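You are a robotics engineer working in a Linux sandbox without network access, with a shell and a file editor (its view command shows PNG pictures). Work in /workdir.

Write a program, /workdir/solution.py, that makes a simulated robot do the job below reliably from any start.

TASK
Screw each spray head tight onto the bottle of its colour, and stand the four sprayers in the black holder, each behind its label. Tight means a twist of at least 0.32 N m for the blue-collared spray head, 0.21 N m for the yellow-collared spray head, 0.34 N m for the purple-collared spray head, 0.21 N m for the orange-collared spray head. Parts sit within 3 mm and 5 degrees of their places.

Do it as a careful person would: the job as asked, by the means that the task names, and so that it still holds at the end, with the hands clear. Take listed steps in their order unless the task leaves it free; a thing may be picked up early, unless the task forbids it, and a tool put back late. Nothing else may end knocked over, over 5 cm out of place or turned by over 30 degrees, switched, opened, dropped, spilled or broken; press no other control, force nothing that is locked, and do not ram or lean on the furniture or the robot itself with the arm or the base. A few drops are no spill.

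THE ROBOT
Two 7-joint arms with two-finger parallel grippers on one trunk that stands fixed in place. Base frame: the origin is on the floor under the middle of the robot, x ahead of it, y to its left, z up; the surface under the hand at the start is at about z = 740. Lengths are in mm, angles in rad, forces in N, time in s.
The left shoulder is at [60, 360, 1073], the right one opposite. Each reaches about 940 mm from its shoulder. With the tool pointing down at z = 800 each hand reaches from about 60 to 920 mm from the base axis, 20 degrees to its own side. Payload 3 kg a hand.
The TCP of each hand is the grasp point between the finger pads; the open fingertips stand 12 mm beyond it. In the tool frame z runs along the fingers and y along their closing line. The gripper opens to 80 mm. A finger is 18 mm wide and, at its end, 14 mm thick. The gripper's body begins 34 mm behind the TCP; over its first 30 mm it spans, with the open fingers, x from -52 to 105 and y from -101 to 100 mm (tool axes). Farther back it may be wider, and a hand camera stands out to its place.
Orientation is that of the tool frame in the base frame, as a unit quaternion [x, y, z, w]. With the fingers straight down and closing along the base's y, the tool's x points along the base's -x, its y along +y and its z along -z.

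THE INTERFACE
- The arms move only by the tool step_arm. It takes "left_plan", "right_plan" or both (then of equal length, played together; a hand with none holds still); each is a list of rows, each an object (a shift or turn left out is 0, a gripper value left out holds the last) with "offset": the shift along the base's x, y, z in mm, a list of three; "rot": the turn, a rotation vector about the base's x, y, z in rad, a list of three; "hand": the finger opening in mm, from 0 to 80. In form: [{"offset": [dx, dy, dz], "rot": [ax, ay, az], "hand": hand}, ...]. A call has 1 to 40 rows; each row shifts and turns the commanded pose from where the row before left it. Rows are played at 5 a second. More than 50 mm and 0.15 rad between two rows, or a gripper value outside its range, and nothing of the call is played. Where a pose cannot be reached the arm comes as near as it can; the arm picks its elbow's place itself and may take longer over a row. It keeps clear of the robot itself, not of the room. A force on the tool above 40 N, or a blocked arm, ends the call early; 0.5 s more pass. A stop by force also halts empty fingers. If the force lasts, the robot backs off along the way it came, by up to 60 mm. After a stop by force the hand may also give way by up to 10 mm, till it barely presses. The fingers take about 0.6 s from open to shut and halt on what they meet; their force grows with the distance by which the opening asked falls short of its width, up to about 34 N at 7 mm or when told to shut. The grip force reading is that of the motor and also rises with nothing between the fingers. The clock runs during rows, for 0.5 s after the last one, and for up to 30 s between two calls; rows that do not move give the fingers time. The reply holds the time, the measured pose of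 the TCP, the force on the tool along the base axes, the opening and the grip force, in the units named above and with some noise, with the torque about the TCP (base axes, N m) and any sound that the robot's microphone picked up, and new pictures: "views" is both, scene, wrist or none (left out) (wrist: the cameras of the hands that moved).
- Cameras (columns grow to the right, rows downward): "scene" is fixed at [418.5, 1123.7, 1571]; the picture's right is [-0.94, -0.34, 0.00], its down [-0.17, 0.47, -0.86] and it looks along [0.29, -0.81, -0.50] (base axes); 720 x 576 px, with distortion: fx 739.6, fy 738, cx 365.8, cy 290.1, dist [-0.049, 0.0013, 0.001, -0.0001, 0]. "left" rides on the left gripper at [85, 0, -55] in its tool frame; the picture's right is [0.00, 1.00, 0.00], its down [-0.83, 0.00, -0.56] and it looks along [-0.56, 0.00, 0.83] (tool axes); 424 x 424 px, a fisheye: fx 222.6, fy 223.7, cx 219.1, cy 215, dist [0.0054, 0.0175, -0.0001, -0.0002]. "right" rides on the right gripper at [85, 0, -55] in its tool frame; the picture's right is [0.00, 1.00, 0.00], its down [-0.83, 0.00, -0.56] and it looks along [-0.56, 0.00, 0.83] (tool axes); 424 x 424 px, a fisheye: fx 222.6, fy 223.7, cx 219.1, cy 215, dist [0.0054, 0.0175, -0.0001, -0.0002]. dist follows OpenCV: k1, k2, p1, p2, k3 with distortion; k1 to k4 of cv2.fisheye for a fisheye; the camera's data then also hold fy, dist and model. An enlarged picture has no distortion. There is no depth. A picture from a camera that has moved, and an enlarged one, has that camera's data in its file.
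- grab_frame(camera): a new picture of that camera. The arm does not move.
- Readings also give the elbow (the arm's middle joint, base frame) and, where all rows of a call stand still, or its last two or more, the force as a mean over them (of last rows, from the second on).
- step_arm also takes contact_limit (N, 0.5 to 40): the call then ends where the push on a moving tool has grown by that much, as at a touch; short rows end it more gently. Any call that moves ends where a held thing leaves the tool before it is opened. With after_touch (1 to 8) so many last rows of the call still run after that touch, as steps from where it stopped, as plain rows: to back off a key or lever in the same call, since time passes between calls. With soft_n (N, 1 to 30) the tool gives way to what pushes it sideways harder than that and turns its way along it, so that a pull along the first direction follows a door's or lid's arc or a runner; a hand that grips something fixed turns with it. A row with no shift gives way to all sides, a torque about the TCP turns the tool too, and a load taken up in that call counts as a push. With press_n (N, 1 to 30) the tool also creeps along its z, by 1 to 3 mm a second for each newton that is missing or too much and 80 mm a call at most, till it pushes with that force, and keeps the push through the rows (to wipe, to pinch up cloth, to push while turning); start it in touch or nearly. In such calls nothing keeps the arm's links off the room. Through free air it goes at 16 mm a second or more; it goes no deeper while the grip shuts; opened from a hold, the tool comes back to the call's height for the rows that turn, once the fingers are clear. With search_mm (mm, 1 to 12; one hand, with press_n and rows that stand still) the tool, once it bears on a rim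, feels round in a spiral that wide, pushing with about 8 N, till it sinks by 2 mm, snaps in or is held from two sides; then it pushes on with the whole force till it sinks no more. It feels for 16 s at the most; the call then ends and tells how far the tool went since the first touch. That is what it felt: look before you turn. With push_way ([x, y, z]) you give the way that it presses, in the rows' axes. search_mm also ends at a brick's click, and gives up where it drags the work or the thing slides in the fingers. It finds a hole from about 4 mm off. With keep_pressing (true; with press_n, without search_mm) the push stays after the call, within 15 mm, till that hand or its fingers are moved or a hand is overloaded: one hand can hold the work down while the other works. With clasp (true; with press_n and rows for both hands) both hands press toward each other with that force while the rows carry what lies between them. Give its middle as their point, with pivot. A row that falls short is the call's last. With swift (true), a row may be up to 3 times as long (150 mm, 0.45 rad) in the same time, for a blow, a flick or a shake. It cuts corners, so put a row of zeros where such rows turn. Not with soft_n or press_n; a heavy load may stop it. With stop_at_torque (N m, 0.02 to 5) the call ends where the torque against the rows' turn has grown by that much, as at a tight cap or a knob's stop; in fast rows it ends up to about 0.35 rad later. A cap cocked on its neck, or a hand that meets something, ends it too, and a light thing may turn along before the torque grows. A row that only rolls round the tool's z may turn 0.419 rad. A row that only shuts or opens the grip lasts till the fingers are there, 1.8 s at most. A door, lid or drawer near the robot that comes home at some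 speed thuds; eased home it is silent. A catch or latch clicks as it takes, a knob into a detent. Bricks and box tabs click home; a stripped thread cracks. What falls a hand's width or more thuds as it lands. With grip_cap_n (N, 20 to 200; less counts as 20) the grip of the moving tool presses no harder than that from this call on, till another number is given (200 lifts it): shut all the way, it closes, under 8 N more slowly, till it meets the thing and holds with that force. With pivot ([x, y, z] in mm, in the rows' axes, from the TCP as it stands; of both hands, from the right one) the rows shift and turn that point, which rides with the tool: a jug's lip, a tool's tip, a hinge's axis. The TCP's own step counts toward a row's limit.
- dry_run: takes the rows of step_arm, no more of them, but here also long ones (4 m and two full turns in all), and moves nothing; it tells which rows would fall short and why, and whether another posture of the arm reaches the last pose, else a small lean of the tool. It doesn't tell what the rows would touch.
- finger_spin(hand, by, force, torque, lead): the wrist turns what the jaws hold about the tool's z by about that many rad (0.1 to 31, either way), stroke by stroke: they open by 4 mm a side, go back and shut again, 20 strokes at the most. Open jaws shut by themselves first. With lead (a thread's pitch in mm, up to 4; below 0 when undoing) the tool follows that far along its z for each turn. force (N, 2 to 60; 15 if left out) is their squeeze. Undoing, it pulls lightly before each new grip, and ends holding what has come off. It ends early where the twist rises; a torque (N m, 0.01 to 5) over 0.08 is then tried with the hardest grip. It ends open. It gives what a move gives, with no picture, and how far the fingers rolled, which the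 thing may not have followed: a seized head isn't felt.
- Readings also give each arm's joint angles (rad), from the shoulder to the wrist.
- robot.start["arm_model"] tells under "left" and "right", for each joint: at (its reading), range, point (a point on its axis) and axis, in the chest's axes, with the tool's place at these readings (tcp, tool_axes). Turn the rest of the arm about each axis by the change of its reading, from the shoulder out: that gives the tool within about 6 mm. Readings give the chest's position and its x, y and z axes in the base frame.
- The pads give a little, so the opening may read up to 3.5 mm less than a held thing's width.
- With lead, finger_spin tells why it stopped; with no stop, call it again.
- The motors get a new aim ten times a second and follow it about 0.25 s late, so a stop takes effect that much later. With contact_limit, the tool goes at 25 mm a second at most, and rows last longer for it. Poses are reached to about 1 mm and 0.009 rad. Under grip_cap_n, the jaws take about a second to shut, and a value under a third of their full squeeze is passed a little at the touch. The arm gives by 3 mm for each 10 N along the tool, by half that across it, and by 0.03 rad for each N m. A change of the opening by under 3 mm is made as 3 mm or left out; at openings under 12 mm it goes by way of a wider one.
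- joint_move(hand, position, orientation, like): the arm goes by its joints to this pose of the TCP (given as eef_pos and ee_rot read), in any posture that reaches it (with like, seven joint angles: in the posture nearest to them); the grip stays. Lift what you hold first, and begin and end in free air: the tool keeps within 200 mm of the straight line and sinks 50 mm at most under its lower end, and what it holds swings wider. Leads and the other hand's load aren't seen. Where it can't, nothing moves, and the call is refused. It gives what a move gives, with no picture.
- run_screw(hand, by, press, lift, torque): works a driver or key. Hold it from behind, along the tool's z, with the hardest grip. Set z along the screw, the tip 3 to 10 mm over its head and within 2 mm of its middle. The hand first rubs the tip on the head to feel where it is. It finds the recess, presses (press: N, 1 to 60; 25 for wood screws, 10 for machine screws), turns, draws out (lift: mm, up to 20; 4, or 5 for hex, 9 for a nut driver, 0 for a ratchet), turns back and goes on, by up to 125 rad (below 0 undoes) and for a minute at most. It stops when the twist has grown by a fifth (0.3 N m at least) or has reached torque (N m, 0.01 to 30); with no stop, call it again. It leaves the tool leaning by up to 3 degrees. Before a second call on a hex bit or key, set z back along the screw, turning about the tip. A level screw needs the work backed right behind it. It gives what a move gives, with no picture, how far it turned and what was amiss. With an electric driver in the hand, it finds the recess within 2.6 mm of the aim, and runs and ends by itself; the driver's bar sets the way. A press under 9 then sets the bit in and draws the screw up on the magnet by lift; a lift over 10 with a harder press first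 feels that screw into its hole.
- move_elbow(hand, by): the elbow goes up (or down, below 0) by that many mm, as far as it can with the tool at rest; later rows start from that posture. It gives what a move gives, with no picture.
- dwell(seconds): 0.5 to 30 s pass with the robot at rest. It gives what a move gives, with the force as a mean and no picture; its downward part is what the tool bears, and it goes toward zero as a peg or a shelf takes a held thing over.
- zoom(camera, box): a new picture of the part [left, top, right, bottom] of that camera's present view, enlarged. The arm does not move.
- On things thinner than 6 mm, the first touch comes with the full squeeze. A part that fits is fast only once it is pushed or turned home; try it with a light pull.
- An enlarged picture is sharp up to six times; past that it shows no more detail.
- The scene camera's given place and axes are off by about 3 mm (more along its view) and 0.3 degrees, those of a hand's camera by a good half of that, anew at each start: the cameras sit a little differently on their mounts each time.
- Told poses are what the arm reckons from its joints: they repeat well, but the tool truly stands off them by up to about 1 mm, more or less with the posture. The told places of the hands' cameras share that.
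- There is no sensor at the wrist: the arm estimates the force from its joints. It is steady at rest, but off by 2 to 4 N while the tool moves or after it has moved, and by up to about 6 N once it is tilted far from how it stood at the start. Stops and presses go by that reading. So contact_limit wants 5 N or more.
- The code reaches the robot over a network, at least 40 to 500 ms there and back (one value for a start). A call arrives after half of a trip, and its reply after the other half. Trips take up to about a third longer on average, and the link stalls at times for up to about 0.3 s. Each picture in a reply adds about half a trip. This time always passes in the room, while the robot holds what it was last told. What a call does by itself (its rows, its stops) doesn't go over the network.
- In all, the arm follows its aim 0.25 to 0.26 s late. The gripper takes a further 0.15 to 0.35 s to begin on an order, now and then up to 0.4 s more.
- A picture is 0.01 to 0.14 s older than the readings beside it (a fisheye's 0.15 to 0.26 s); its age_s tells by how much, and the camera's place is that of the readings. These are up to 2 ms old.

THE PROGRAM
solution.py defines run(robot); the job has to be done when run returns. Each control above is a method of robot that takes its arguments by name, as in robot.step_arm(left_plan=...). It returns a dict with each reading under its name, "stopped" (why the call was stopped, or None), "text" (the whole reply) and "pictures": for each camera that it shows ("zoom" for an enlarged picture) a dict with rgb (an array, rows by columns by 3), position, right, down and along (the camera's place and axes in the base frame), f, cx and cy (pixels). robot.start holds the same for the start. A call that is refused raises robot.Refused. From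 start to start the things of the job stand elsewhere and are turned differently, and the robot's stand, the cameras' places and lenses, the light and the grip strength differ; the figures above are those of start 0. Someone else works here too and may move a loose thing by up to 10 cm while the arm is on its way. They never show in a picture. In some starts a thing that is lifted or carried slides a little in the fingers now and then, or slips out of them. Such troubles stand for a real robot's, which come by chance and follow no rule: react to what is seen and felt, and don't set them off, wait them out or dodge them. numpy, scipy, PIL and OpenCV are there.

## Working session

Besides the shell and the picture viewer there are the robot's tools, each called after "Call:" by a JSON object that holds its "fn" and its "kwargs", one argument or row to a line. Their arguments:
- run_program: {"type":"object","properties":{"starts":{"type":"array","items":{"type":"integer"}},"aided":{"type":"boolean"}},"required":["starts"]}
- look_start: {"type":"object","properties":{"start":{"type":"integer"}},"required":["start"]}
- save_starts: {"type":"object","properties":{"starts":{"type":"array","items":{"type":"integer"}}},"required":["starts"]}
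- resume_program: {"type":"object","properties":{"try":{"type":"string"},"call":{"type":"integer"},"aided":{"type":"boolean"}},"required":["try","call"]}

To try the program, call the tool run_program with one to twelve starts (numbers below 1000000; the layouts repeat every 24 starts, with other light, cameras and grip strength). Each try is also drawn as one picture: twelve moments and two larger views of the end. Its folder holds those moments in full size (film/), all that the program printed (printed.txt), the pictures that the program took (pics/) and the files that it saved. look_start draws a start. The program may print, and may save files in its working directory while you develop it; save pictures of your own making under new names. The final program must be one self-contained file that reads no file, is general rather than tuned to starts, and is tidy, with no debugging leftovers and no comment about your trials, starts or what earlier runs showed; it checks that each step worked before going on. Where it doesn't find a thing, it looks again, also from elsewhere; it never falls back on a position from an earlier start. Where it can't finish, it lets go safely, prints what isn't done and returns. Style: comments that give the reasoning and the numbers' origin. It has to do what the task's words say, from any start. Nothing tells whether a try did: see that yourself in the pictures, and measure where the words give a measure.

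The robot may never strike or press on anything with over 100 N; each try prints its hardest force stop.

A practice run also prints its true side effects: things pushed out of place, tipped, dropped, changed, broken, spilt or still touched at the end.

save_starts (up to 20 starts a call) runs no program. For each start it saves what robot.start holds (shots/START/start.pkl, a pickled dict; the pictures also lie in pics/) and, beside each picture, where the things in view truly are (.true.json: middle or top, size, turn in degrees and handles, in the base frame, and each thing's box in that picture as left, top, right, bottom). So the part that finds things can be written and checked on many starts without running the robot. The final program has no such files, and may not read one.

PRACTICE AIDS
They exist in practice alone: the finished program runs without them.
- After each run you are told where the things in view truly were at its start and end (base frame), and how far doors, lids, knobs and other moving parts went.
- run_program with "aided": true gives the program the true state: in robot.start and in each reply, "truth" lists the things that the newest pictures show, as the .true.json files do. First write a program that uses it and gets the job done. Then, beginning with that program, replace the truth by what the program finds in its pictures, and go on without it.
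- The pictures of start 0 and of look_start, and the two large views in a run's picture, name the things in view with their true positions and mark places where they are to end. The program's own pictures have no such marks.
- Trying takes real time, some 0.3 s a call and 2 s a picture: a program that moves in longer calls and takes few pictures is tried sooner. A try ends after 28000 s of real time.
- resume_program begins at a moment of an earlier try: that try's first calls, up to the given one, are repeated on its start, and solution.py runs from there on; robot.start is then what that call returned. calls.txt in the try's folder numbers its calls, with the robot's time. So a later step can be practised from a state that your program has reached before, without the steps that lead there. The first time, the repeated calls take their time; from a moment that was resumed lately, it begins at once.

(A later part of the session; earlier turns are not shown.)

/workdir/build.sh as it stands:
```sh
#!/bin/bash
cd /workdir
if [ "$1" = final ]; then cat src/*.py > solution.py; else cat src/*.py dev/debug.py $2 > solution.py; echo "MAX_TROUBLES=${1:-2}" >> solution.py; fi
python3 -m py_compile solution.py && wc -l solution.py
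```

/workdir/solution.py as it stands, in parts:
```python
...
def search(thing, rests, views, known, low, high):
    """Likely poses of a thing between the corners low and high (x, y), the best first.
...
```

```bash
cd /workdir && cut -c1-260 runs/042_start11/trace.txt | head -70; echo ======; cut -c1-260 runs/042_start12/trace.txt | head -50
```

```text
[0s c0] survey
   calib right True [-2.23, 0.18, 3.37] 0.92
   calib left True [2.78, -1.08, -3.57] 0.83
   v1 c17 find True blue bottle (705.7,308.6,-0.0) a-55 l0.0 q0.98 eb[-2.3,-1.4,0.7] y-88 t0
   v2 c17 find True yellow bottle (591.0,106.4,-0.1) a70 l0.0 q0.95 eb[-1.0,-1.6,0.1] y147 t0
   v3 c17 find True purple bottle (859.9,320.9,-0.0) a7 l0.0 q0.96 eb[-4.1,-2.1,0.7] y-93 t0
   v4 c17 find True orange bottle (577.0,238.5,-0.1) a127 l0.0 q0.98 eb[-3.0,-0.5,0.2] y-148 t0
   v5 c20 find True blue head (820.8,-303.9,126.9) a92 l2.8 q0.00 eh[7.6,-3.5,-0.8] y-90 t0
   v6 c23 find True yellow head (628.3,-227.6,18.3) a-120 l95.3 q0.98 eh[1.8,0.6,-0.3] y61 t95
   v7 c26 find True purple head (675.5,-303.4,127.5) a91 l1.7 q0.17 eh[2.6,-2.5,0.1] y-90 t0
   v8 c29 find True orange head (746.1,-303.2,127.4) a91 l1.4 q0.11 eh[3.0,-2.1,0.0] y-90 t0
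   rack (709.1,-302.2,0.0) a0 l0.0 holder (766.1,11.9,-0.2) a0 l0.0 ['orange', 'purple', 'yellow', 'blue']
LYING ['yellow head']
[7s c32] transfer yellow head right 0 (682.7,-219.3,18.3) a-120 l95.3
   v9 c39 r yellow head (627.5,-228.4,18.2) a-120 l95.4 q0.98 eh[1.0,-0.2,-0.2] y61 t95
[61s c45] TROUBLE the yellow head may have turned as it was pushed < _run_module_as_main _run_code <module> run _main transfer
[61s c45] back_off
[65s c47] survey
   v10 c65 find True yellow head (672.0,-230.8,18.3) a-128 l95.4 q0.98 eh[1.8,0.1,-0.2] y52 t95
   v11 c68 find True purple head (674.5,-303.8,134.7) a88 l28.0 q0.97 eh[0.8,0.2,0.3] y-92 t28
PUSHED (628.3,-227.6,18.3) a-120 l95.3 -> (672.0,-230.8,18.3) a-128 l95.4 goal (682.7,-219.3,18.3) a-120 l95.3  eh[1.8,0.1,-0.2] y52 t95
NO PUSH
[83s c68] back_off
[83s c68] survey
      slow plan_next 11s
[83s c71] transfer yellow bottle left 27 (531.5,-18.6,0.0) a60 l0.0
   v12 c77 l yellow bottle (590.8,108.2,0.0) a68 l0.0 q0.95 eb[-1.2,0.2,0.3] y147 t0
   grip yellow bottle l [590.6,108.5,140.4] w25.9 F[0.9,1.0,-0.5] tilt 0 [0.2, 0.4, 0.2, 2.1, -0.1, 0.7, -0.4]
   v13 c85 l yellow bottle (531.2,-18.7,9.7) a60 l1.0 q0.96 eb[0.1,-0.5,-2.1] y140 t0
   lower True l [531.2,-17.0,140.4] w25.5 F[0.9,-0.2,0.1] (532.5,-18.2,-2.1) a60 l0.5
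   v14 c90 l yellow bottle (530.7,-16.7,-0.0) a61 l0.0 q0.97 eb[-1.3,0.3,0.2] y140 t0
[162s c90] mount yellow
[162s c90] fetch yellow head yellow bottle
[162s c90] transfer yellow head right 3.5 (591.9,-168.5,18.5) a-90 l100.0
   v15 c97 r yellow head (670.6,-231.0,18.2) a-128 l95.2 q0.97 eh[0.3,0.1,-0.4] y52 t95
   grip yellow head r [586.3,-170.0,31.2] w2.2 F[-0.5,-1.9,1.8] tilt 5 [0.1, 0.6, 0.2, 2.1, -0.1, 0.5, 1.0]
   v16 c103 r yellow head (669.2,-232.5,18.4) a-129 l95.0 q0.82 eh[0.1,0.3,-0.3] y51 t96
   v17 c106 r yellow head (591.4,-168.4,31.1) a-90 l99.8 q0.81 eh[-0.2,0.9,-0.1] y91 t100
   lower True r [489.7,-172.5,37.3] w2.2 F[-1.1,-0.6,-1.2] (592.0,-168.2,16.2) a-90 l99.7
   v18 c111 r yellow head (595.4,-166.8,19.1) a-90 l98.5 q0.91 eh[0.6,0.5,-2.1] y90 t101
   v19 c121 r yellow head (596.8,-166.4,20.0) a-91 l100.5 q0.97 eh[1.9,1.4,-0.5] y90 t101
   grip yellow head r [599.2,-166.4,23.6] w32.6 F[-0.1,-1.0,1.8] tilt 11 [-0.3, 0.8, 0.6, 1.9, -0.5, 0.8, -2.5]
   v20 c125 r yellow head (595.5,-166.0,18.9) a-92 l101.2 q0.90 eh[0.6,1.0,-0.1] y89 t101
   v21 c132 r yellow head (530.4,-11.5,282.5) a-90 l0.4 q0.94 eh[0.5,0.9,1.5] y90 t0 | yellow bottle (532.3,-16.7,-0.0) a63 l0.0 q0.98 eb[0.3,0.3,0.2] y140 t0
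   v22 c137 r yellow head (532.8,-16.3,151.0) a-90 l0.1 q0.93 eh[0.8,1.0,1.0] y90 t1 | yellow bottle (533.1,-17.6,-0.1) a61 l0.0 q0.94 eb[1.1,-0.6,0.2] y140 t0
   lower True r [527.3,-18.4,136.9] w32.6 F[2.2,1.2,-2.8] (532.9,-18.0,134.8) a-90 l0.1
[272s c143] end real 429s cpu 131s
======
[0s c0] survey
   calib left True [-1.37, -1.83, -0.29] 0.89
   calib right True [-1.2, -0.12, 0.08] 0.88
   v1 c17 find True blue bottle (603.4,-6.3,-0.0) a-91 l0.0 q0.98 eb[-1.6,-0.3,0.7] y-176 t0
   v2 c17 find True yellow bottle (527.2,-214.7,-0.1) a136 l0.0 q0.99 eb[-0.8,-0.7,0.1] y-109 t0
   v3 c17 find True purple bottle (835.0,-39.9,-0.1) a-0 l0.0 q0.96 eb[-1.0,-0.9,0.7] y-74 t0
   v4 c17 find True orange bottle (473.8,6.1,-0.0) a153 l0.0 q0.98 eb[-2.2,-1.9,0.2] y-94 t0
   v5 c20 find True blue head (735.1,-546.9,19.4) a-35 l100.5 q0.00 eh[1.4,-0.1,-0.0] y146 t101
   v6 c23 find True yellow head (504.6,-603.6,127.1) a90 l0.6 q0.00 eh[1.5,-2.2,-0.0] y-90 t0
   v7 c26 find True purple head (576.6,-603.6,127.2) a92 l0.8 q0.17 eh[3.3,-2.1,-0.0] y-90 t0
   v8 c29 find True orange head (648.5,-603.6,127.1) a93 l1.0 q0.00 eh[4.8,-2.3,-0.2] y-90 t0
   rack (608.6,-603.0,0.0) a0 l0.0 holder (666.5,-288.5,-0.3) a0 l0.0 ['orange', 'purple', 'yellow', 'blue']
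LYING ['blue head']
[9s c32] transfer blue head right 0 (700.2,-589.4,19.4) a-35 l100.5
   unwind l [529.8,53.1,430.9] w80.0 F[1.4,-1.2,-2.1] [0.7, -0.2, -0.2, 2.2, 0.5, 0.8, -1.1] [0.3, -0.2, 0.2, 2.2, 0.6, 0.8, -1.1]
   v9 c40 r blue head (734.1,-546.8,19.3) a-35 l101.7 q0.97 eh[0.3,0.1,0.7] y146 t101
[70s c47] TROUBLE the blue head may have turned as it was pushed < _run_module_as_main _run_code <module> run _main transfer
[70s c47] back_off
[74s c49] survey
PUSHED (735.1,-546.9,19.4) a-35 l100.5 -> (728.3,-571.0,19.1) a-34 l99.7 goal (700.2,-589.4,19.4) a-35 l100.5  eh[8.8,-4.3,-0.6] y146 t101
NO PUSH
[84s c56] back_off
[84s c56] survey
[84s c59] transfer yellow bottle left 27 (461.6,-259.2,0.0) a120 l0.0
   unwind r [494.7,-540.5,404.9] w10.0 F[-0.8,-1.1,-0.4] [-0.1, -0.2, -0.4, 2.1, 0.2, 1.4, -2.1] [-0.5, -0.2, -0.0, 2.1, 0.3, 1.4, -2.1]
   v10 c66 l yellow bottle (528.0,-212.5,0.0) a136 l0.0 q0.97 eb[-0.0,1.5,0.3] y-109 t0
   grip yellow bottle l [528.0,-212.5,140.2] w26.0 F[0.4,-2.2,0.0] tilt 0 [0.5, 0.9, 0.6, 1.3, -0.5, 1.1, -0.7]
   v11 c75 l yellow bottle (460.9,-260.3,11.1) a120 l0.1 q0.97 eb[1.0,0.6,-0.6] y-124 t0
   lower True l [461.8,-258.5,140.4] w26.0 F[0.8,-1.9,-0.5] (461.4,-259.2,-1.0) a120 l0.2
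   v12 c80 l yellow bottle (462.0,-258.3,0.0) a121 l0.0 q0.97 eb[1.0,1.7,0.3] y-125 t0
[161s c80] mount yellow
[161s c80] fetch yellow head yellow bottle
   v13 c87 r yellow head (503.4,-601.4,127.1) a90 l0.1 q0.76 eh[0.4,0.3,0.1] y-90 t0
   grip yellow head r [503.6,-600.8,178.7] w14.4 F[0.6,-1.4,1.2] tilt 15 [-0.5, 0.2, -0.1, 2.3, 0.3, 0.9, -2.3]
      | stopped in row 8 (right hand): the held thing left the tool; the commanded pose is now the measured one
[182s c91] TROUBLE the yellow head slipped out of the right hand < fetch lift_out lift move follow play
[182s c91] back_off
[182s c91] survey
   unwind l [499.0,-70.1,366.3] w56.0 F[2.1,-0.9,0.1] [-0.1, 0.4, 1.0, 1.6, -0.3, 1.4, 0.6] [0.5, 0.3, 0.3, 1.6, -0.0, 1.4, 0.4]
   v14 c108 find True blue head (720.6,-566.6,19.5) a-35 l101.5 q0.96 eh[0.9,0.3,0.8] y146 t101
   v15 c111 find True yellow head (502.8,-604.4,134.4) a72 l28.3 q0.97 eh[0.6,-1.5,-0.1] y-106 t28
[196s c111] mount yellow
[196s c111] fetch yellow head yellow bottle
   v16 c118 r yellow head (502.9,-603.5,134.8) a74 l27.9 q0.91 eh[-0.3,-0.2,0.2] y-106 t28
   grip yellow head r [507.4,-579.5,180.1] w14.4 F[2.2,-1.1,1.7] tilt 13 [-0.5, 0.1, 0.1, 2.4, -0.4, 0.6, -1.4]
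   v17 c132 r yellow head (469.7,-257.9,285.9) a180 l1.1 q0.96 eh[1.5,0.3,0.6] y0 t1 | yellow bottle (461.7,-259.2,-0.1) a120 l0.0 q0.97 eb[0.7,0.8,0.2] y-125 t0
   v18 c138 r yellow head (460.9,-259.4,150.3) a180 l0.9 q0.96 eh[1.0,0.3,1.4] y0 t1 | yellow bottle (462.0,-259.8,-0.0) a124 l0.0 q0.98 eb[1.0,0.3,0.2] y-125 t0
   lower True r [460.7,-259.6,185.0] w14.4 F[0.2,-2.8,3.0] (462.5,-259.6,134.8) a-180 l0.3
[274s c144] screw yellow sprayer
   v19 c148 r yellow sprayer (462.1,-260.0,0.0) a-180 l0.0 q0.97 eb[1.1,0.0,0.3] y-125 t0 eh[1.4,-0.0,1.5] y0 t0
```

View /workdir/runs/042_start11/film.png

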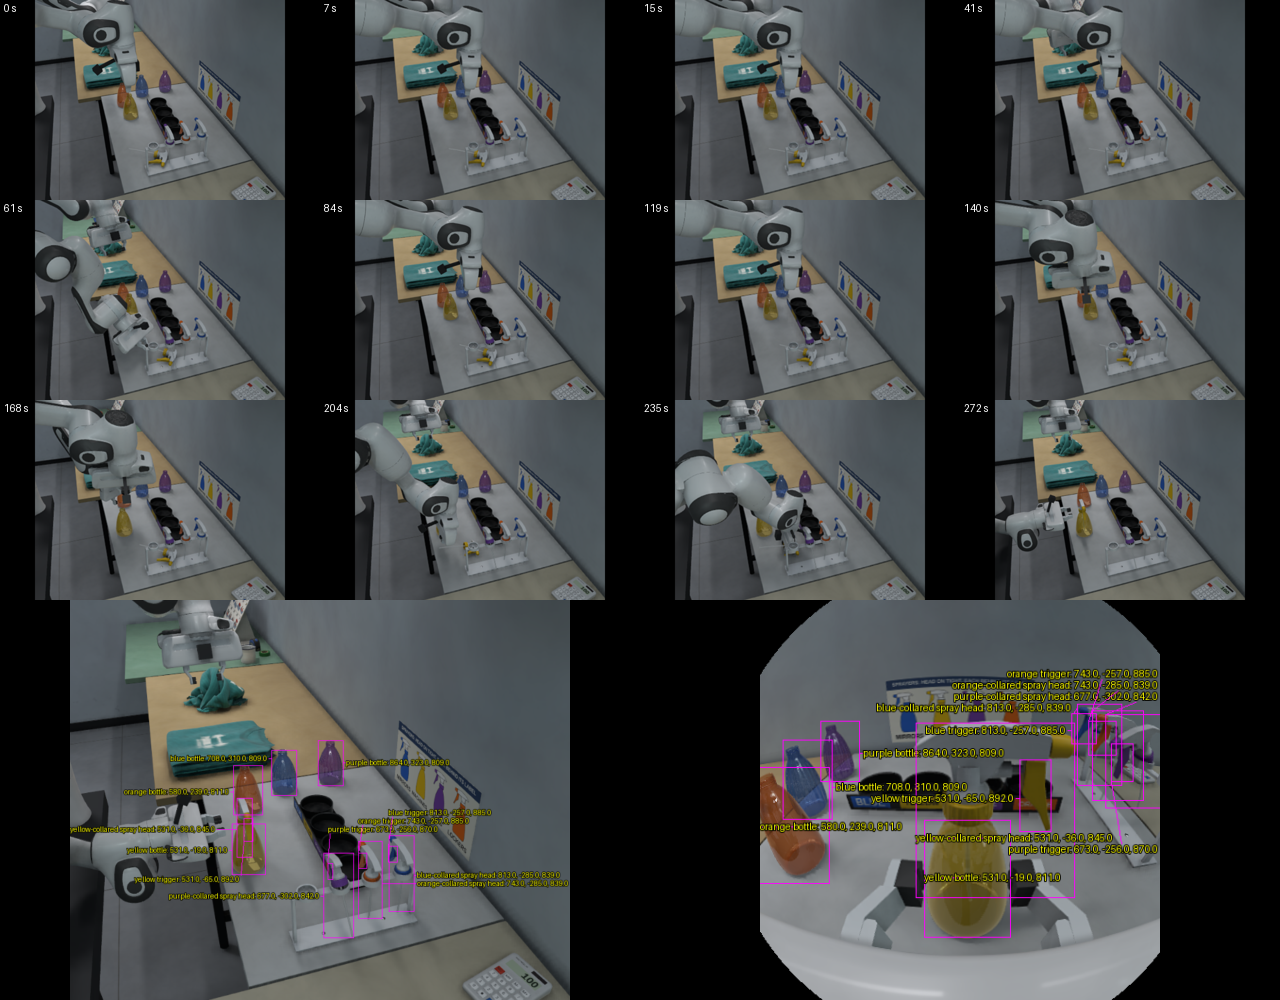

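```bash
cd /workdir && ./build.sh final && export OMP_NUM_THREADS=1 && timeout 570 python3 dev/mc.py "[13,39,68,99,139]" 2>&1 | cut -c1-400
```

```text
2211 solution.py
ok   39 L23 orange done1 [-89, -276, 19] a-151 20s bBl[-235,120] b-on b-cup pBl[-235,120] p-on p-cup oHl[-143,-268] o-on o-cup
ok   13 L21 blue done2 [-51, -274, 19] a158 38s pBl[-175,120] p-on p-cup oSl[120,280] bHr[-105,-263] bHr[-175,60] b-on b-cup o-cup
ok   99 L22 blue done3 [-107, -259, 18] a-149 16s bHl[-58,-233] bHl[-175,60] b-on b-cup
ok   139 L10 blue done2 [-107, -274, 18] a-18 42s pBl[-175,120] p-on p-cup oSl[120,280] bHr[-160,-290] bHr[-175,60] b-on b-cup o-cup
FAIL 68 L11 blue done2 [4, -256, 18] a-44 129s pBl[-175,120] p-on p-cup oSl[120,280] bHr[-46,-278] !the blue head cannot be got hold of o-cup !none of the remaining things is fou !none of the remaining things is fou
```

```bash
cd /workdir && awk 'length>110' solution.py | wc -l; python3 - <<'EOF'
import ast,re,collections
src=open('solution.py').read();t=ast.parse(src)
names=collections.Counter(re.findall(r'[A-Za-z_]\w*',src))
defs=[]
for n in ast.walk(t):
    if isinstance(n,(ast.FunctionDef,ast.ClassDef)): defs.append(n.name)
    if isinstance(n,ast.Assign):
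        for x in n.targets:
            for y in ast.walk(x):
                if isinstance(y,ast.Name): defs.append(y.id)
                if isinstance(y,ast.Attribute): defs.append(y.attr)
    if isinstance(n,(ast.Import,ast.ImportFrom)): defs+= [a.asname or a.name for a in n.names]
print([d for d in set(defs) if names[d]<2])
print([l for l in src.split('\n') if re.search(r'open\(|pickle|truth|trial|start \d|layout|TODO|debug',l)])
EOF
cp solution.py /tmp/final_043.py; rm -rf /tmp/src_043; cp -r src /tmp/src_043; df -h /workdir | tail -1
```

```text
0
[]
['            trials = advanced(poses[:, None], nudges)', '            costs = cost(trials.reshape(-1, 4, 4)).reshape(len(poses), -1)', '            poses = trials[np.arange(len(poses)), costs.argmin(1)]']
/dev/vda        252G  9.4G   72G  12% /
```

```bash
cd /workdir && cat src/10_geometry.py src/20_shapes.py src/25_things.py
```

```text
import itertools
from collections import Counter, namedtuple
from contextlib import contextmanager, suppress
from functools import lru_cache

import cv2
import numpy as np
from scipy.spatial import ConvexHull
from scipy.spatial.transform import Rotation

DEG = np.pi / 180
TABLE = 740.0  # height of the table top, from the robot's description
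HANDS = ("left", "right")
OTHER = {"left": "right", "right": "left"}
OUTWARD = {"left": 1, "right": -1}  # along y
TIGHT = {"blue": 0.32, "yellow": 0.21, "purple": 0.34, "orange": 0.21}  # N m, from the task
COLOURS = tuple(TIGHT)
RANDOM = np.random.default_rng(0)


class Trouble(Exception):
    """A step did not work out; the caller looks again and tries anew."""


class NoWay(Trouble):
    """A hand has not moved, for want of a clear way."""


# ---------------------------------------------------------------------------------------------
# Poses: 4 x 4 matrices, in mm and rad
# ---------------------------------------------------------------------------------------------

def motion(twist):
    """The pose (or stack of poses) that is given by a shift and a rotation vector."""
    twist = np.asarray(twist, float)
    pose = np.zeros(twist.shape[:-1] + (4, 4))
    turned = Rotation.from_rotvec(twist[..., 3:].reshape(-1, 3)).as_matrix()
    pose[..., :3, :3] = turned.reshape(twist.shape[:-1] + (3, 3))
    pose[..., :3, 3] = twist[..., :3]
    pose[..., 3, 3] = 1
    return pose


def shift(x=0.0, y=0.0, z=0.0):
    return motion([x, y, z, 0, 0, 0])


def turn(x=0.0, y=0.0, z=0.0):
    return motion([0, 0, 0, x, y, z])


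def turn_about(point, angle):
    """A turn about the vertical through a point."""
    return shift(*point) @ turn(z=angle) @ shift(*-np.asarray(point))


def inverse(pose):
    return np.linalg.inv(pose)


def apply(pose, points):
    return np.asarray(points) @ pose[:3, :3].T + pose[:3, 3]


def place(pose):
    return pose[..., :3, 3]


def heading(pose):
    return np.arctan2(pose[1, 0], pose[0, 0])


def lean(pose):
    """The angle between a pose's z and the vertical."""
    return np.arccos(np.clip(pose[2, 2], -1, 1))


def length(vectors):
    return np.linalg.norm(vectors, axis=-1)


def wrap(angle):
    return (angle + np.pi) % (2 * np.pi) - np.pi


def difference(start, end):
    """The shift and the rotation vector, in base axes, that lead from one pose to another."""
    turned = end[..., :3, :3] @ np.swapaxes(start[..., :3, :3], -1, -2)
    return np.concatenate([place(end) - place(start), Rotation.from_matrix(turned).as_rotvec()], -1)


def apart(one, other):
    """How far two poses are apart, in mm; a turn counts by how far it swings a point 100 mm out."""
    return length(difference(one, other) * [1, 1, 1, 100, 100, 100])


def advanced(start, twist):
    """The counterpart of difference: the pose(s) that a twist in base axes leads to."""
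    end = motion(twist)
    end[..., :3, :3] = end[..., :3, :3] @ start[..., :3, :3]
    end[..., :3, 3] += place(start)
    return end


def line(start, end, step, angle):
    """Evenly spaced poses after start, up to end, at most step mm and angle rad apart."""
    twist = difference(start, end)
    count = max(1, int(np.ceil(max(length(twist[:3]) / step, length(twist[3:]) / angle))))
    return advanced(start, np.arange(1, count + 1)[:, None] / count * twist)


# ---------------------------------------------------------------------------------------------
# Shapes. Everything is made of convex parts, which serve both for matching outlines in the
# pictures and for keeping clear. Sizes are in mm, measured in enlarged pictures of the things.
# ---------------------------------------------------------------------------------------------

class Part:
    """A convex piece. Its tint is the colour by which it is recognised, if any."""

    def __init__(self, corners, tint=None):
        corners = np.asarray(corners, float)
        hull = ConvexHull(corners)
        self.tint = tint
        self.corners = corners[hull.vertices]
        self.triangles = corners[hull.simplices]
        self.planes = np.unique(hull.equations.round(4), axis=0)
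        self.low, self.high = corners.min(0), corners.max(0)

    def distance(self, points):
        """Signed distance of points; beyond an edge it comes out short, which is the safe side."""
        return (points @ self.planes[:, :3].T + self.planes[:, 3]).max(1)

    def entry(self, eye, points):
        """Where the rays from eye through points enter the part: 1 at the point, inf if never."""
        height = self.planes[:, :3] @ eye + self.planes[:, 3]
        rate = (points - eye) @ self.planes[:, :3].T + 1e-9
        share = -height / rate
        first = np.where(rate < 0, share, 0).max(1)
        last = np.where(rate > 0, share, np.inf).min(1)
        return np.where(first < last, first, np.inf)

    @lru_cache(maxsize=None)
    def skin(self, spacing):
        """Points all over the surface, about this far apart."""
        points = []
        for a, b, c in self.triangles:
            count = int(2 * length(np.array([a - b, b - c, c - a])).max() / spacing) + 1
            u, v = np.mgrid[:count + 1, :count + 1].reshape(2, -1, 1) / count
            points.append((a + u * (b - a) + v * (c - a))[(u + v).ravel() <= 1])
        points = np.vstack([self.corners] + points)
        return points[np.unique(np.round(points / spacing), axis=0, return_index=True)[1]]


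def block(xs, ys, zs, tint=None):
    return Part(list(itertools.product(xs, ys, zs)), tint)


def slab(outline, width, tint=None):
    """A part with this (x, z) outline, centred on y = 0."""
    return Part([(x, side * width / 2, z) for x, z in outline for side in (-1, 1)], tint)


def lathed(profile, tint=None, pose=np.eye(4), sides=32):
    """A round part with this (z, radius) profile."""
    angles = np.arange(sides) * 2 * np.pi / sides
    widen = 1 + (np.pi / sides) ** 2 / 6  # gives the polygon the mean width of the circle
    rings = [(widen * r * np.cos(a), widen * r * np.sin(a), z) for z, r in profile for a in angles]
    return Part(apply(pose, rings), tint)


class Thing:
    """Convex parts that move together. The pose is None while the thing has not been found."""

    def __init__(self, name, parts, pose=None):
        self.name, self.parts, self.pose = name, list(parts), pose

    def bounds(self):
        return (np.min([part.low for part in self.parts], 0),
                np.max([part.high for part in self.parts], 0))

    def skin(self, spacing=4):
        return np.vstack([part.skin(spacing) for part in self.parts])

    def ball(self):
        """The middle and the radius of a ball round the tinted parts."""
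        corners = np.vstack([part.corners for part in self.parts if part.tint])
        middle = (corners.min(0) + corners.max(0)) / 2
        return apply(self.pose, middle), length(corners - middle).max()


TUBE = [(0, 0, 0), (0.8, 0, -65), (5, 0, -117)]


def head_parts(colour):
    """Origin in the middle of the collar's lower edge, z up its axis, x towards the nozzle.

    Collar, nozzle and trigger (in three pieces) have the colour; top, neck, pump and tube do not.
    """
    parts = [
        lathed([(0, 16.2), (0.8, 17), (14.2, 17), (15, 16.2)], colour),
        lathed([(47.4, 7.7), (60.6, 7), (64.5, 4.3)], colour, shift(z=50) @ turn(y=90 * DEG), 16),
        slab([(33.5, 41.5), (45.7, 41.5), (48.3, 24.5), (34.3, 17.7)], 10.5, colour),
        slab([(48.3, 24.5), (34.3, 17.7), (46.8, 5.5), (54.3, 5.5)], 10.5, colour),
        slab([(46.8, 5.5), (54.3, 5.5), (61, -10.7), (57.2, -12.1)], 10.5, colour),
        slab([(-30, 44), (-31, 48.3), (-15, 57.3), (17, 61), (46.5, 57.5), (46.5, 42)], 14.4),
        lathed([(15, 13.5), (18.5, 13.5), (38, 7)], sides=12),
        slab([(-9, 25), (8, 25), (33, 29), (33, 42), (-14, 44)], 10),
    ]
    square = np.array([(1.8, 0, 0), (0, 1.8, 0), (-1.8, 0, 0), (0, -1.8, 0)])
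    return parts + [Part(np.vstack([square + a, square + b])) for a, b in zip(TUBE, TUBE[1:])]


SMOOTH = [(0, 32), (2, 37), (6, 40), (15, 41), (25, 40.8), (40, 39.6), (60, 36.7), (80, 32.5),
          (95, 28.6), (110, 23.7), (120, 18.6), (126.4, 13.3), (142.5, 13.3)]
FLUTED = [(0, 28), (3, 33), (8, 36.2), (20, 38.9), (40, 39.4), (60, 38), (80, 33.9), (100, 27.1),
          (115, 19.1), (123.8, 13.3), (139.5, 13.3)]
PROFILES = {"yellow": SMOOTH, "orange": SMOOTH, "blue": FLUTED, "purple": FLUTED}


def bottle_parts(colour):
    """Origin in the middle of the foot."""
    return [lathed(PROFILES[colour][:-1], colour), lathed(PROFILES[colour][-2:], colour)]


CUP_PITCH = 100.0
CUP_YS = CUP_PITCH * np.arange(-1.5, 2)
CUP_FLOOR = 4.0
LABEL_X = -55.2


def holder_parts(labels=()):
    """Origin on the table between the middle cups, y along the row, labels towards -x."""
    parts = [lathed([(0, 47.8), (30, 47.8)], "black", shift(y=y), 48) for y in CUP_YS]
    parts.append(block((LABEL_X, LABEL_X + 3), (-200, 200), (0, 34), "black"))
    parts.append(block((LABEL_X, 49.8), (-200, 200), (0, CUP_FLOOR), "black"))
    for y, colour in zip(CUP_YS, labels):
        parts.append(block((LABEL_X - 0.3, LABEL_X - 0.1), (y - 40, y + 40), (6.5, 30.5), colour))
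    return parts


RING_PITCH = 70.0
RING_XS = RING_PITCH * np.arange(-1.5, 2)
RING_FLOOR = 127.0
RACK_FOOT = np.array([140, 30, 5])  # half its length, half its width, and its height


def rack_parts():
    """Origin on the table under the middle of the beam, x along it."""
    parts = [block(*zip(RACK_FOOT * (-1, -1, 0), RACK_FOOT)), block((-138, 138), (-8, 8), (120, 126))]
    parts += [block((x - 3, x + 3), (-8, 8), (0, 126)) for x in (-135, 135)]
    return parts + [lathed([(121, 21), (137, 21)], pose=shift(x), sides=16) for x in RING_XS]


# The bench top in the holder's frame, as its two corners. A wall rises from its far edge.
BENCH = np.array([(-300, -365, 0), (228, 335, 0)])


def room_parts():
    """The table tops, the wall, and what stands on the tables either side, in the holder's frame."""
    (_, right, _), (far, left, _) = BENCH
    return [block((-700, far), (-1500, 1500), (-100, 0)),
            block((far - 5, far + 200), (-1500, 1500), (-100, 1500)),
            block((-700, far), (left + 40, 1500), (0, 90)),
            block((-700, far), (-1500, right - 150), (0, 260)),
            block((40, far), (-1500, right - 10), (0, 30))]


@lru_cache(maxsize=None)
def hand_parts(hand, opening):
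    """A hand in its tool frame; the two are mirror images of each other."""
    def wedge(*corners):
        return Part([(side * x, OUTWARD[hand] * y, z) for x, y, z in corners for side in (-1, 1)])

    parts = [
        wedge((18, -102, -34), (18, 102, -34), (18, -102, -108), (24, 98, -100), (24, 88, -108)),  # palm
        block((-53, -18), (-17, 17), (-81, -44)),  # box on its back
        slab([(74, -62), (98, -47), (113, -68), (90, -83)], 27),  # camera
        slab([(28, -87), (30, -99), (86, -78), (80, -68)], 12),  # its stalk
        lathed([(-295, 44), (-108, 44), (-91, 32)], sides=16),  # wrist
        wedge((34, 25, -108), (34, 25, -152), (33, 91, -110), (33, 91, -135)),  # bump on it
        wedge((7, -40, -108), (7, -40, -126), (7, -104, -108), (7, -98, -126)),  # plug
    ]
    for side in (-1, 1):
        face = opening / 2
        parts.append(block((-9, 9), (side * face, side * (face + 14)), (-7, 12)))
        parts.append(wedge(*[(10.5, side * (face + y), z)
                             for y, z in ((3, -7), (14, -5), (26, -20), (26, -35), (10, -35))]))
    return parts


# The black pads of the open fingers, on which the hand's camera is calibrated.
PAD_PARTS = [Part([(side_x * x, side_y * y, z) for side_x in (-1, 1) for y in (40.2, 49.2)
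                   for x, z in ((9.2, -5), (9.2, 9.2), (6.7, 11.7))], "black") for side_y in (-1, 1)]


# ---------------------------------------------------------------------------------------------
# The loose things and how they can be held
# ---------------------------------------------------------------------------------------------

DOWN = turn(y=np.pi)  # the tool with its fingers down and its camera towards -x
ROLLS = (np.eye(4), turn(z=np.pi))  # the two ways round in which the jaws can close
SHROUD = 52.0  # height of the middle of a head's flat-sided top over its collar's edge
WAIST = 95.0  # height at which a bottle fits the jaws, at 59 mm, and the trigger is still above them
SLIPPED_ON = 8.0  # a collar drops this far over the neck before the threads meet,
SEATED = 12.0  # and sits this far over it, about one turn later, when it is home

# pose: the tool in the thing's frame; width: of the thing there; opening: of the jaws before.
Grasp = namedtuple("Grasp", "pose width opening penalty")


def tilted(degrees):
    """The tool pointing down and leaning this far towards -x, about its closing line."""
    return turn(y=-degrees * DEG) @ DOWN


def shroud_grasps(base=0.0, tilts=(0,)):
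    """By the flat sides of the head's top, best with the camera behind, where no trigger is in its way."""
    return [Grasp(shift(z=base + SHROUD) @ tilted(tilt) @ roll, 14.4, 40, abs(tilt) / 150 + penalty)
            for tilt in tilts for roll, penalty in zip(ROLLS, (0, 0.4))]


def flank_grasps(x, z, closing, width, tilts, swings, short=4, penalty=0.0):
    """From either flank of a head, at (x, z) of its outline.

    The jaws close at an angle of closing degrees to the head's axis, with 4 mm of play a side. They
    stay short of its middle by some mm, which keeps their tips off the table.
    """
    return [Grasp(shift(x, 0, z) @ turn(y=closing * DEG) @ turn(x=(side * 90 + swing) * DEG)
                  @ tilted(tilt) @ roll @ shift(z=-short),
                  width, max(round(width) + 8, 16), penalty + (abs(tilt) + abs(swing)) / 500)
            for side in (-1, 1) for tilt in tilts for swing in swings for roll in ROLLS]


def round_grasps(height, width, opening, tilts):
    """From all round a bottle."""
    return [Grasp(shift(z=height) @ turn(z=side * DEG) @ tilted(tilt) @ roll, width, opening, tilt / 400)
            for side in range(0, 360, 20) for tilt in tilts for roll in ROLLS]


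def toppled_grasps(height, width):
    """Across the waist of a bottle that lies, or across its neck or collar at this height."""
    return (round_grasps(height, width, width + 16, (80, 95, 110))
            + round_grasps(WAIST, 59, 76, (65, 80, 95, 110)))


class Head(Thing):
    """Hangs in a ring of the rack, or lies on a flank with its tube 10 degrees up."""

    rests = [shift(z=TABLE + RING_FLOOR)] + [shift(z=TABLE + 18.5) @ turn(x=side * 100 * DEG)
                                             for side in (-1, 1)]

    def __init__(self, colour):
        super().__init__(f"{colour} head", head_parts(colour))
        self.colour = colour

    def threads(self, hole):
        """Whether the tube goes down through the ring or the neck that has its middle here."""
        x, y, z = apply(inverse(self.pose), hole)
        return np.hypot(x, y) < 15 and TUBE[-1][2] < z < 15 and lean(self.pose) < 65 * DEG

    def sits_on(self, bottle):
        """Whether the collar has dropped over the bottle's neck."""
        return (self.threads(bottle.mouth()) and lean(self.pose) < 10 * DEG
                and place(self.pose)[2] < bottle.mouth()[2] - SLIPPED_ON / 2)

    def grasps(self):
        """The holds in which it can be put on a bottle."""
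        return (shroud_grasps(0, range(-60, 61, 15))
                + flank_grasps(0, 2, 90, 34, range(-30, 31, 10), (-15, 0, 15)))

    def makeshift_grasps(self):
        """Holds that only serve to get it out of a corner."""
        grasps = []
        for x, height in ((14, 60), (-13, 58)):  # between its top and the collar's edge, beside the tube
            grasps += flank_grasps(x, height / 2, 0, height, range(-24, 25, 8), (-10, 0, 10), short=8)
        for x, z, closing in ((0.4, -30, 89), (0.7, -55, 89), (2, -80, 85), (4, -105, 85)):  # by the tube
            grasps += flank_grasps(x, z, closing, 3.5, range(-60, 61, 15), (-20, 0, 20), penalty=-z / 1000)
        # By the trigger's tip alone, which does not pull the trigger.
        return grasps + flank_grasps(54.5, -2.5, 64, 5.5, range(-42, 43, 6), range(-8, 9, 4), penalty=0.2)


class Bottle(Thing):
    rests = [shift(z=TABLE), shift(z=TABLE + 44) @ turn(x=98 * DEG)]

    def __init__(self, colour):
        super().__init__(f"{colour} bottle", bottle_parts(colour))
        self.colour, self.height = colour, PROFILES[colour][-1][0]

    def grasps(self):
        """By the neck, with the fingertips just short of the shoulder; if it lies, by the waist too."""
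        grasps = round_grasps(self.height - 2, 27, 56, (0, 20, 35, 50, 65))
        return grasps if upright(self) else grasps + toppled_grasps(self.height - 5, 27)

    def mouth(self):
        return apply(self.pose, (0, 0, self.height))

    def seats(self):
        """The poses, all round, of a head that has dropped onto the standing bottle."""
        return [shift(*self.mouth()) @ shift(z=-SLIPPED_ON) @ turn(z=angle * DEG)
                for angle in range(0, 360, 15)]


class Sprayer(Thing):
    """A bottle with its head on, in the bottle's frame with x towards the nozzle."""

    rests = Bottle.rests[:1] + [Bottle.rests[1] @ turn(z=a * DEG) for a in (-20, 45, 135, 200)]

    def __init__(self, colour, pose):
        super().__init__(f"{colour} sprayer", [], pose)
        self.colour, self.height, self.tight = colour, PROFILES[colour][-1][0], False
        self.seat(SLIPPED_ON)

    def seat(self, depth):
        """Put the collar this far down over the neck."""
        self.collar = self.height - depth
        self.parts = bottle_parts(self.colour) + [Part(part.corners + [0, 0, self.collar], part.tint)
                                                  for part in head_parts(self.colour)]

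    def grasps(self):
        if upright(self):
            return shroud_grasps(self.collar, range(-30, 31, 15))
        return shroud_grasps(self.collar, range(-90, 91, 15)) + toppled_grasps(self.collar + 7, 34)


def clearance(thing):
    """The height of a thing's lowest point over the table."""
    return apply(thing.pose, thing.skin())[:, 2].min() - TABLE


def upright(thing):
    return lean(thing.pose) < 20 * DEG


def on_its_foot(thing):
    """Whether a bottle stands on the table itself, rather than in a cup."""
    return upright(thing) and place(thing.pose)[2] < TABLE + CUP_FLOOR / 2


@contextmanager
def supposing(poses):
    """Plan for a while as if things had other poses, or, with None, were not there."""
    true_poses = {thing: thing.pose for thing in poses}
    try:
        for thing, pose in poses.items():
            thing.pose = pose
        yield
    finally:
        for thing, pose in true_poses.items():
            thing.pose = pose
```

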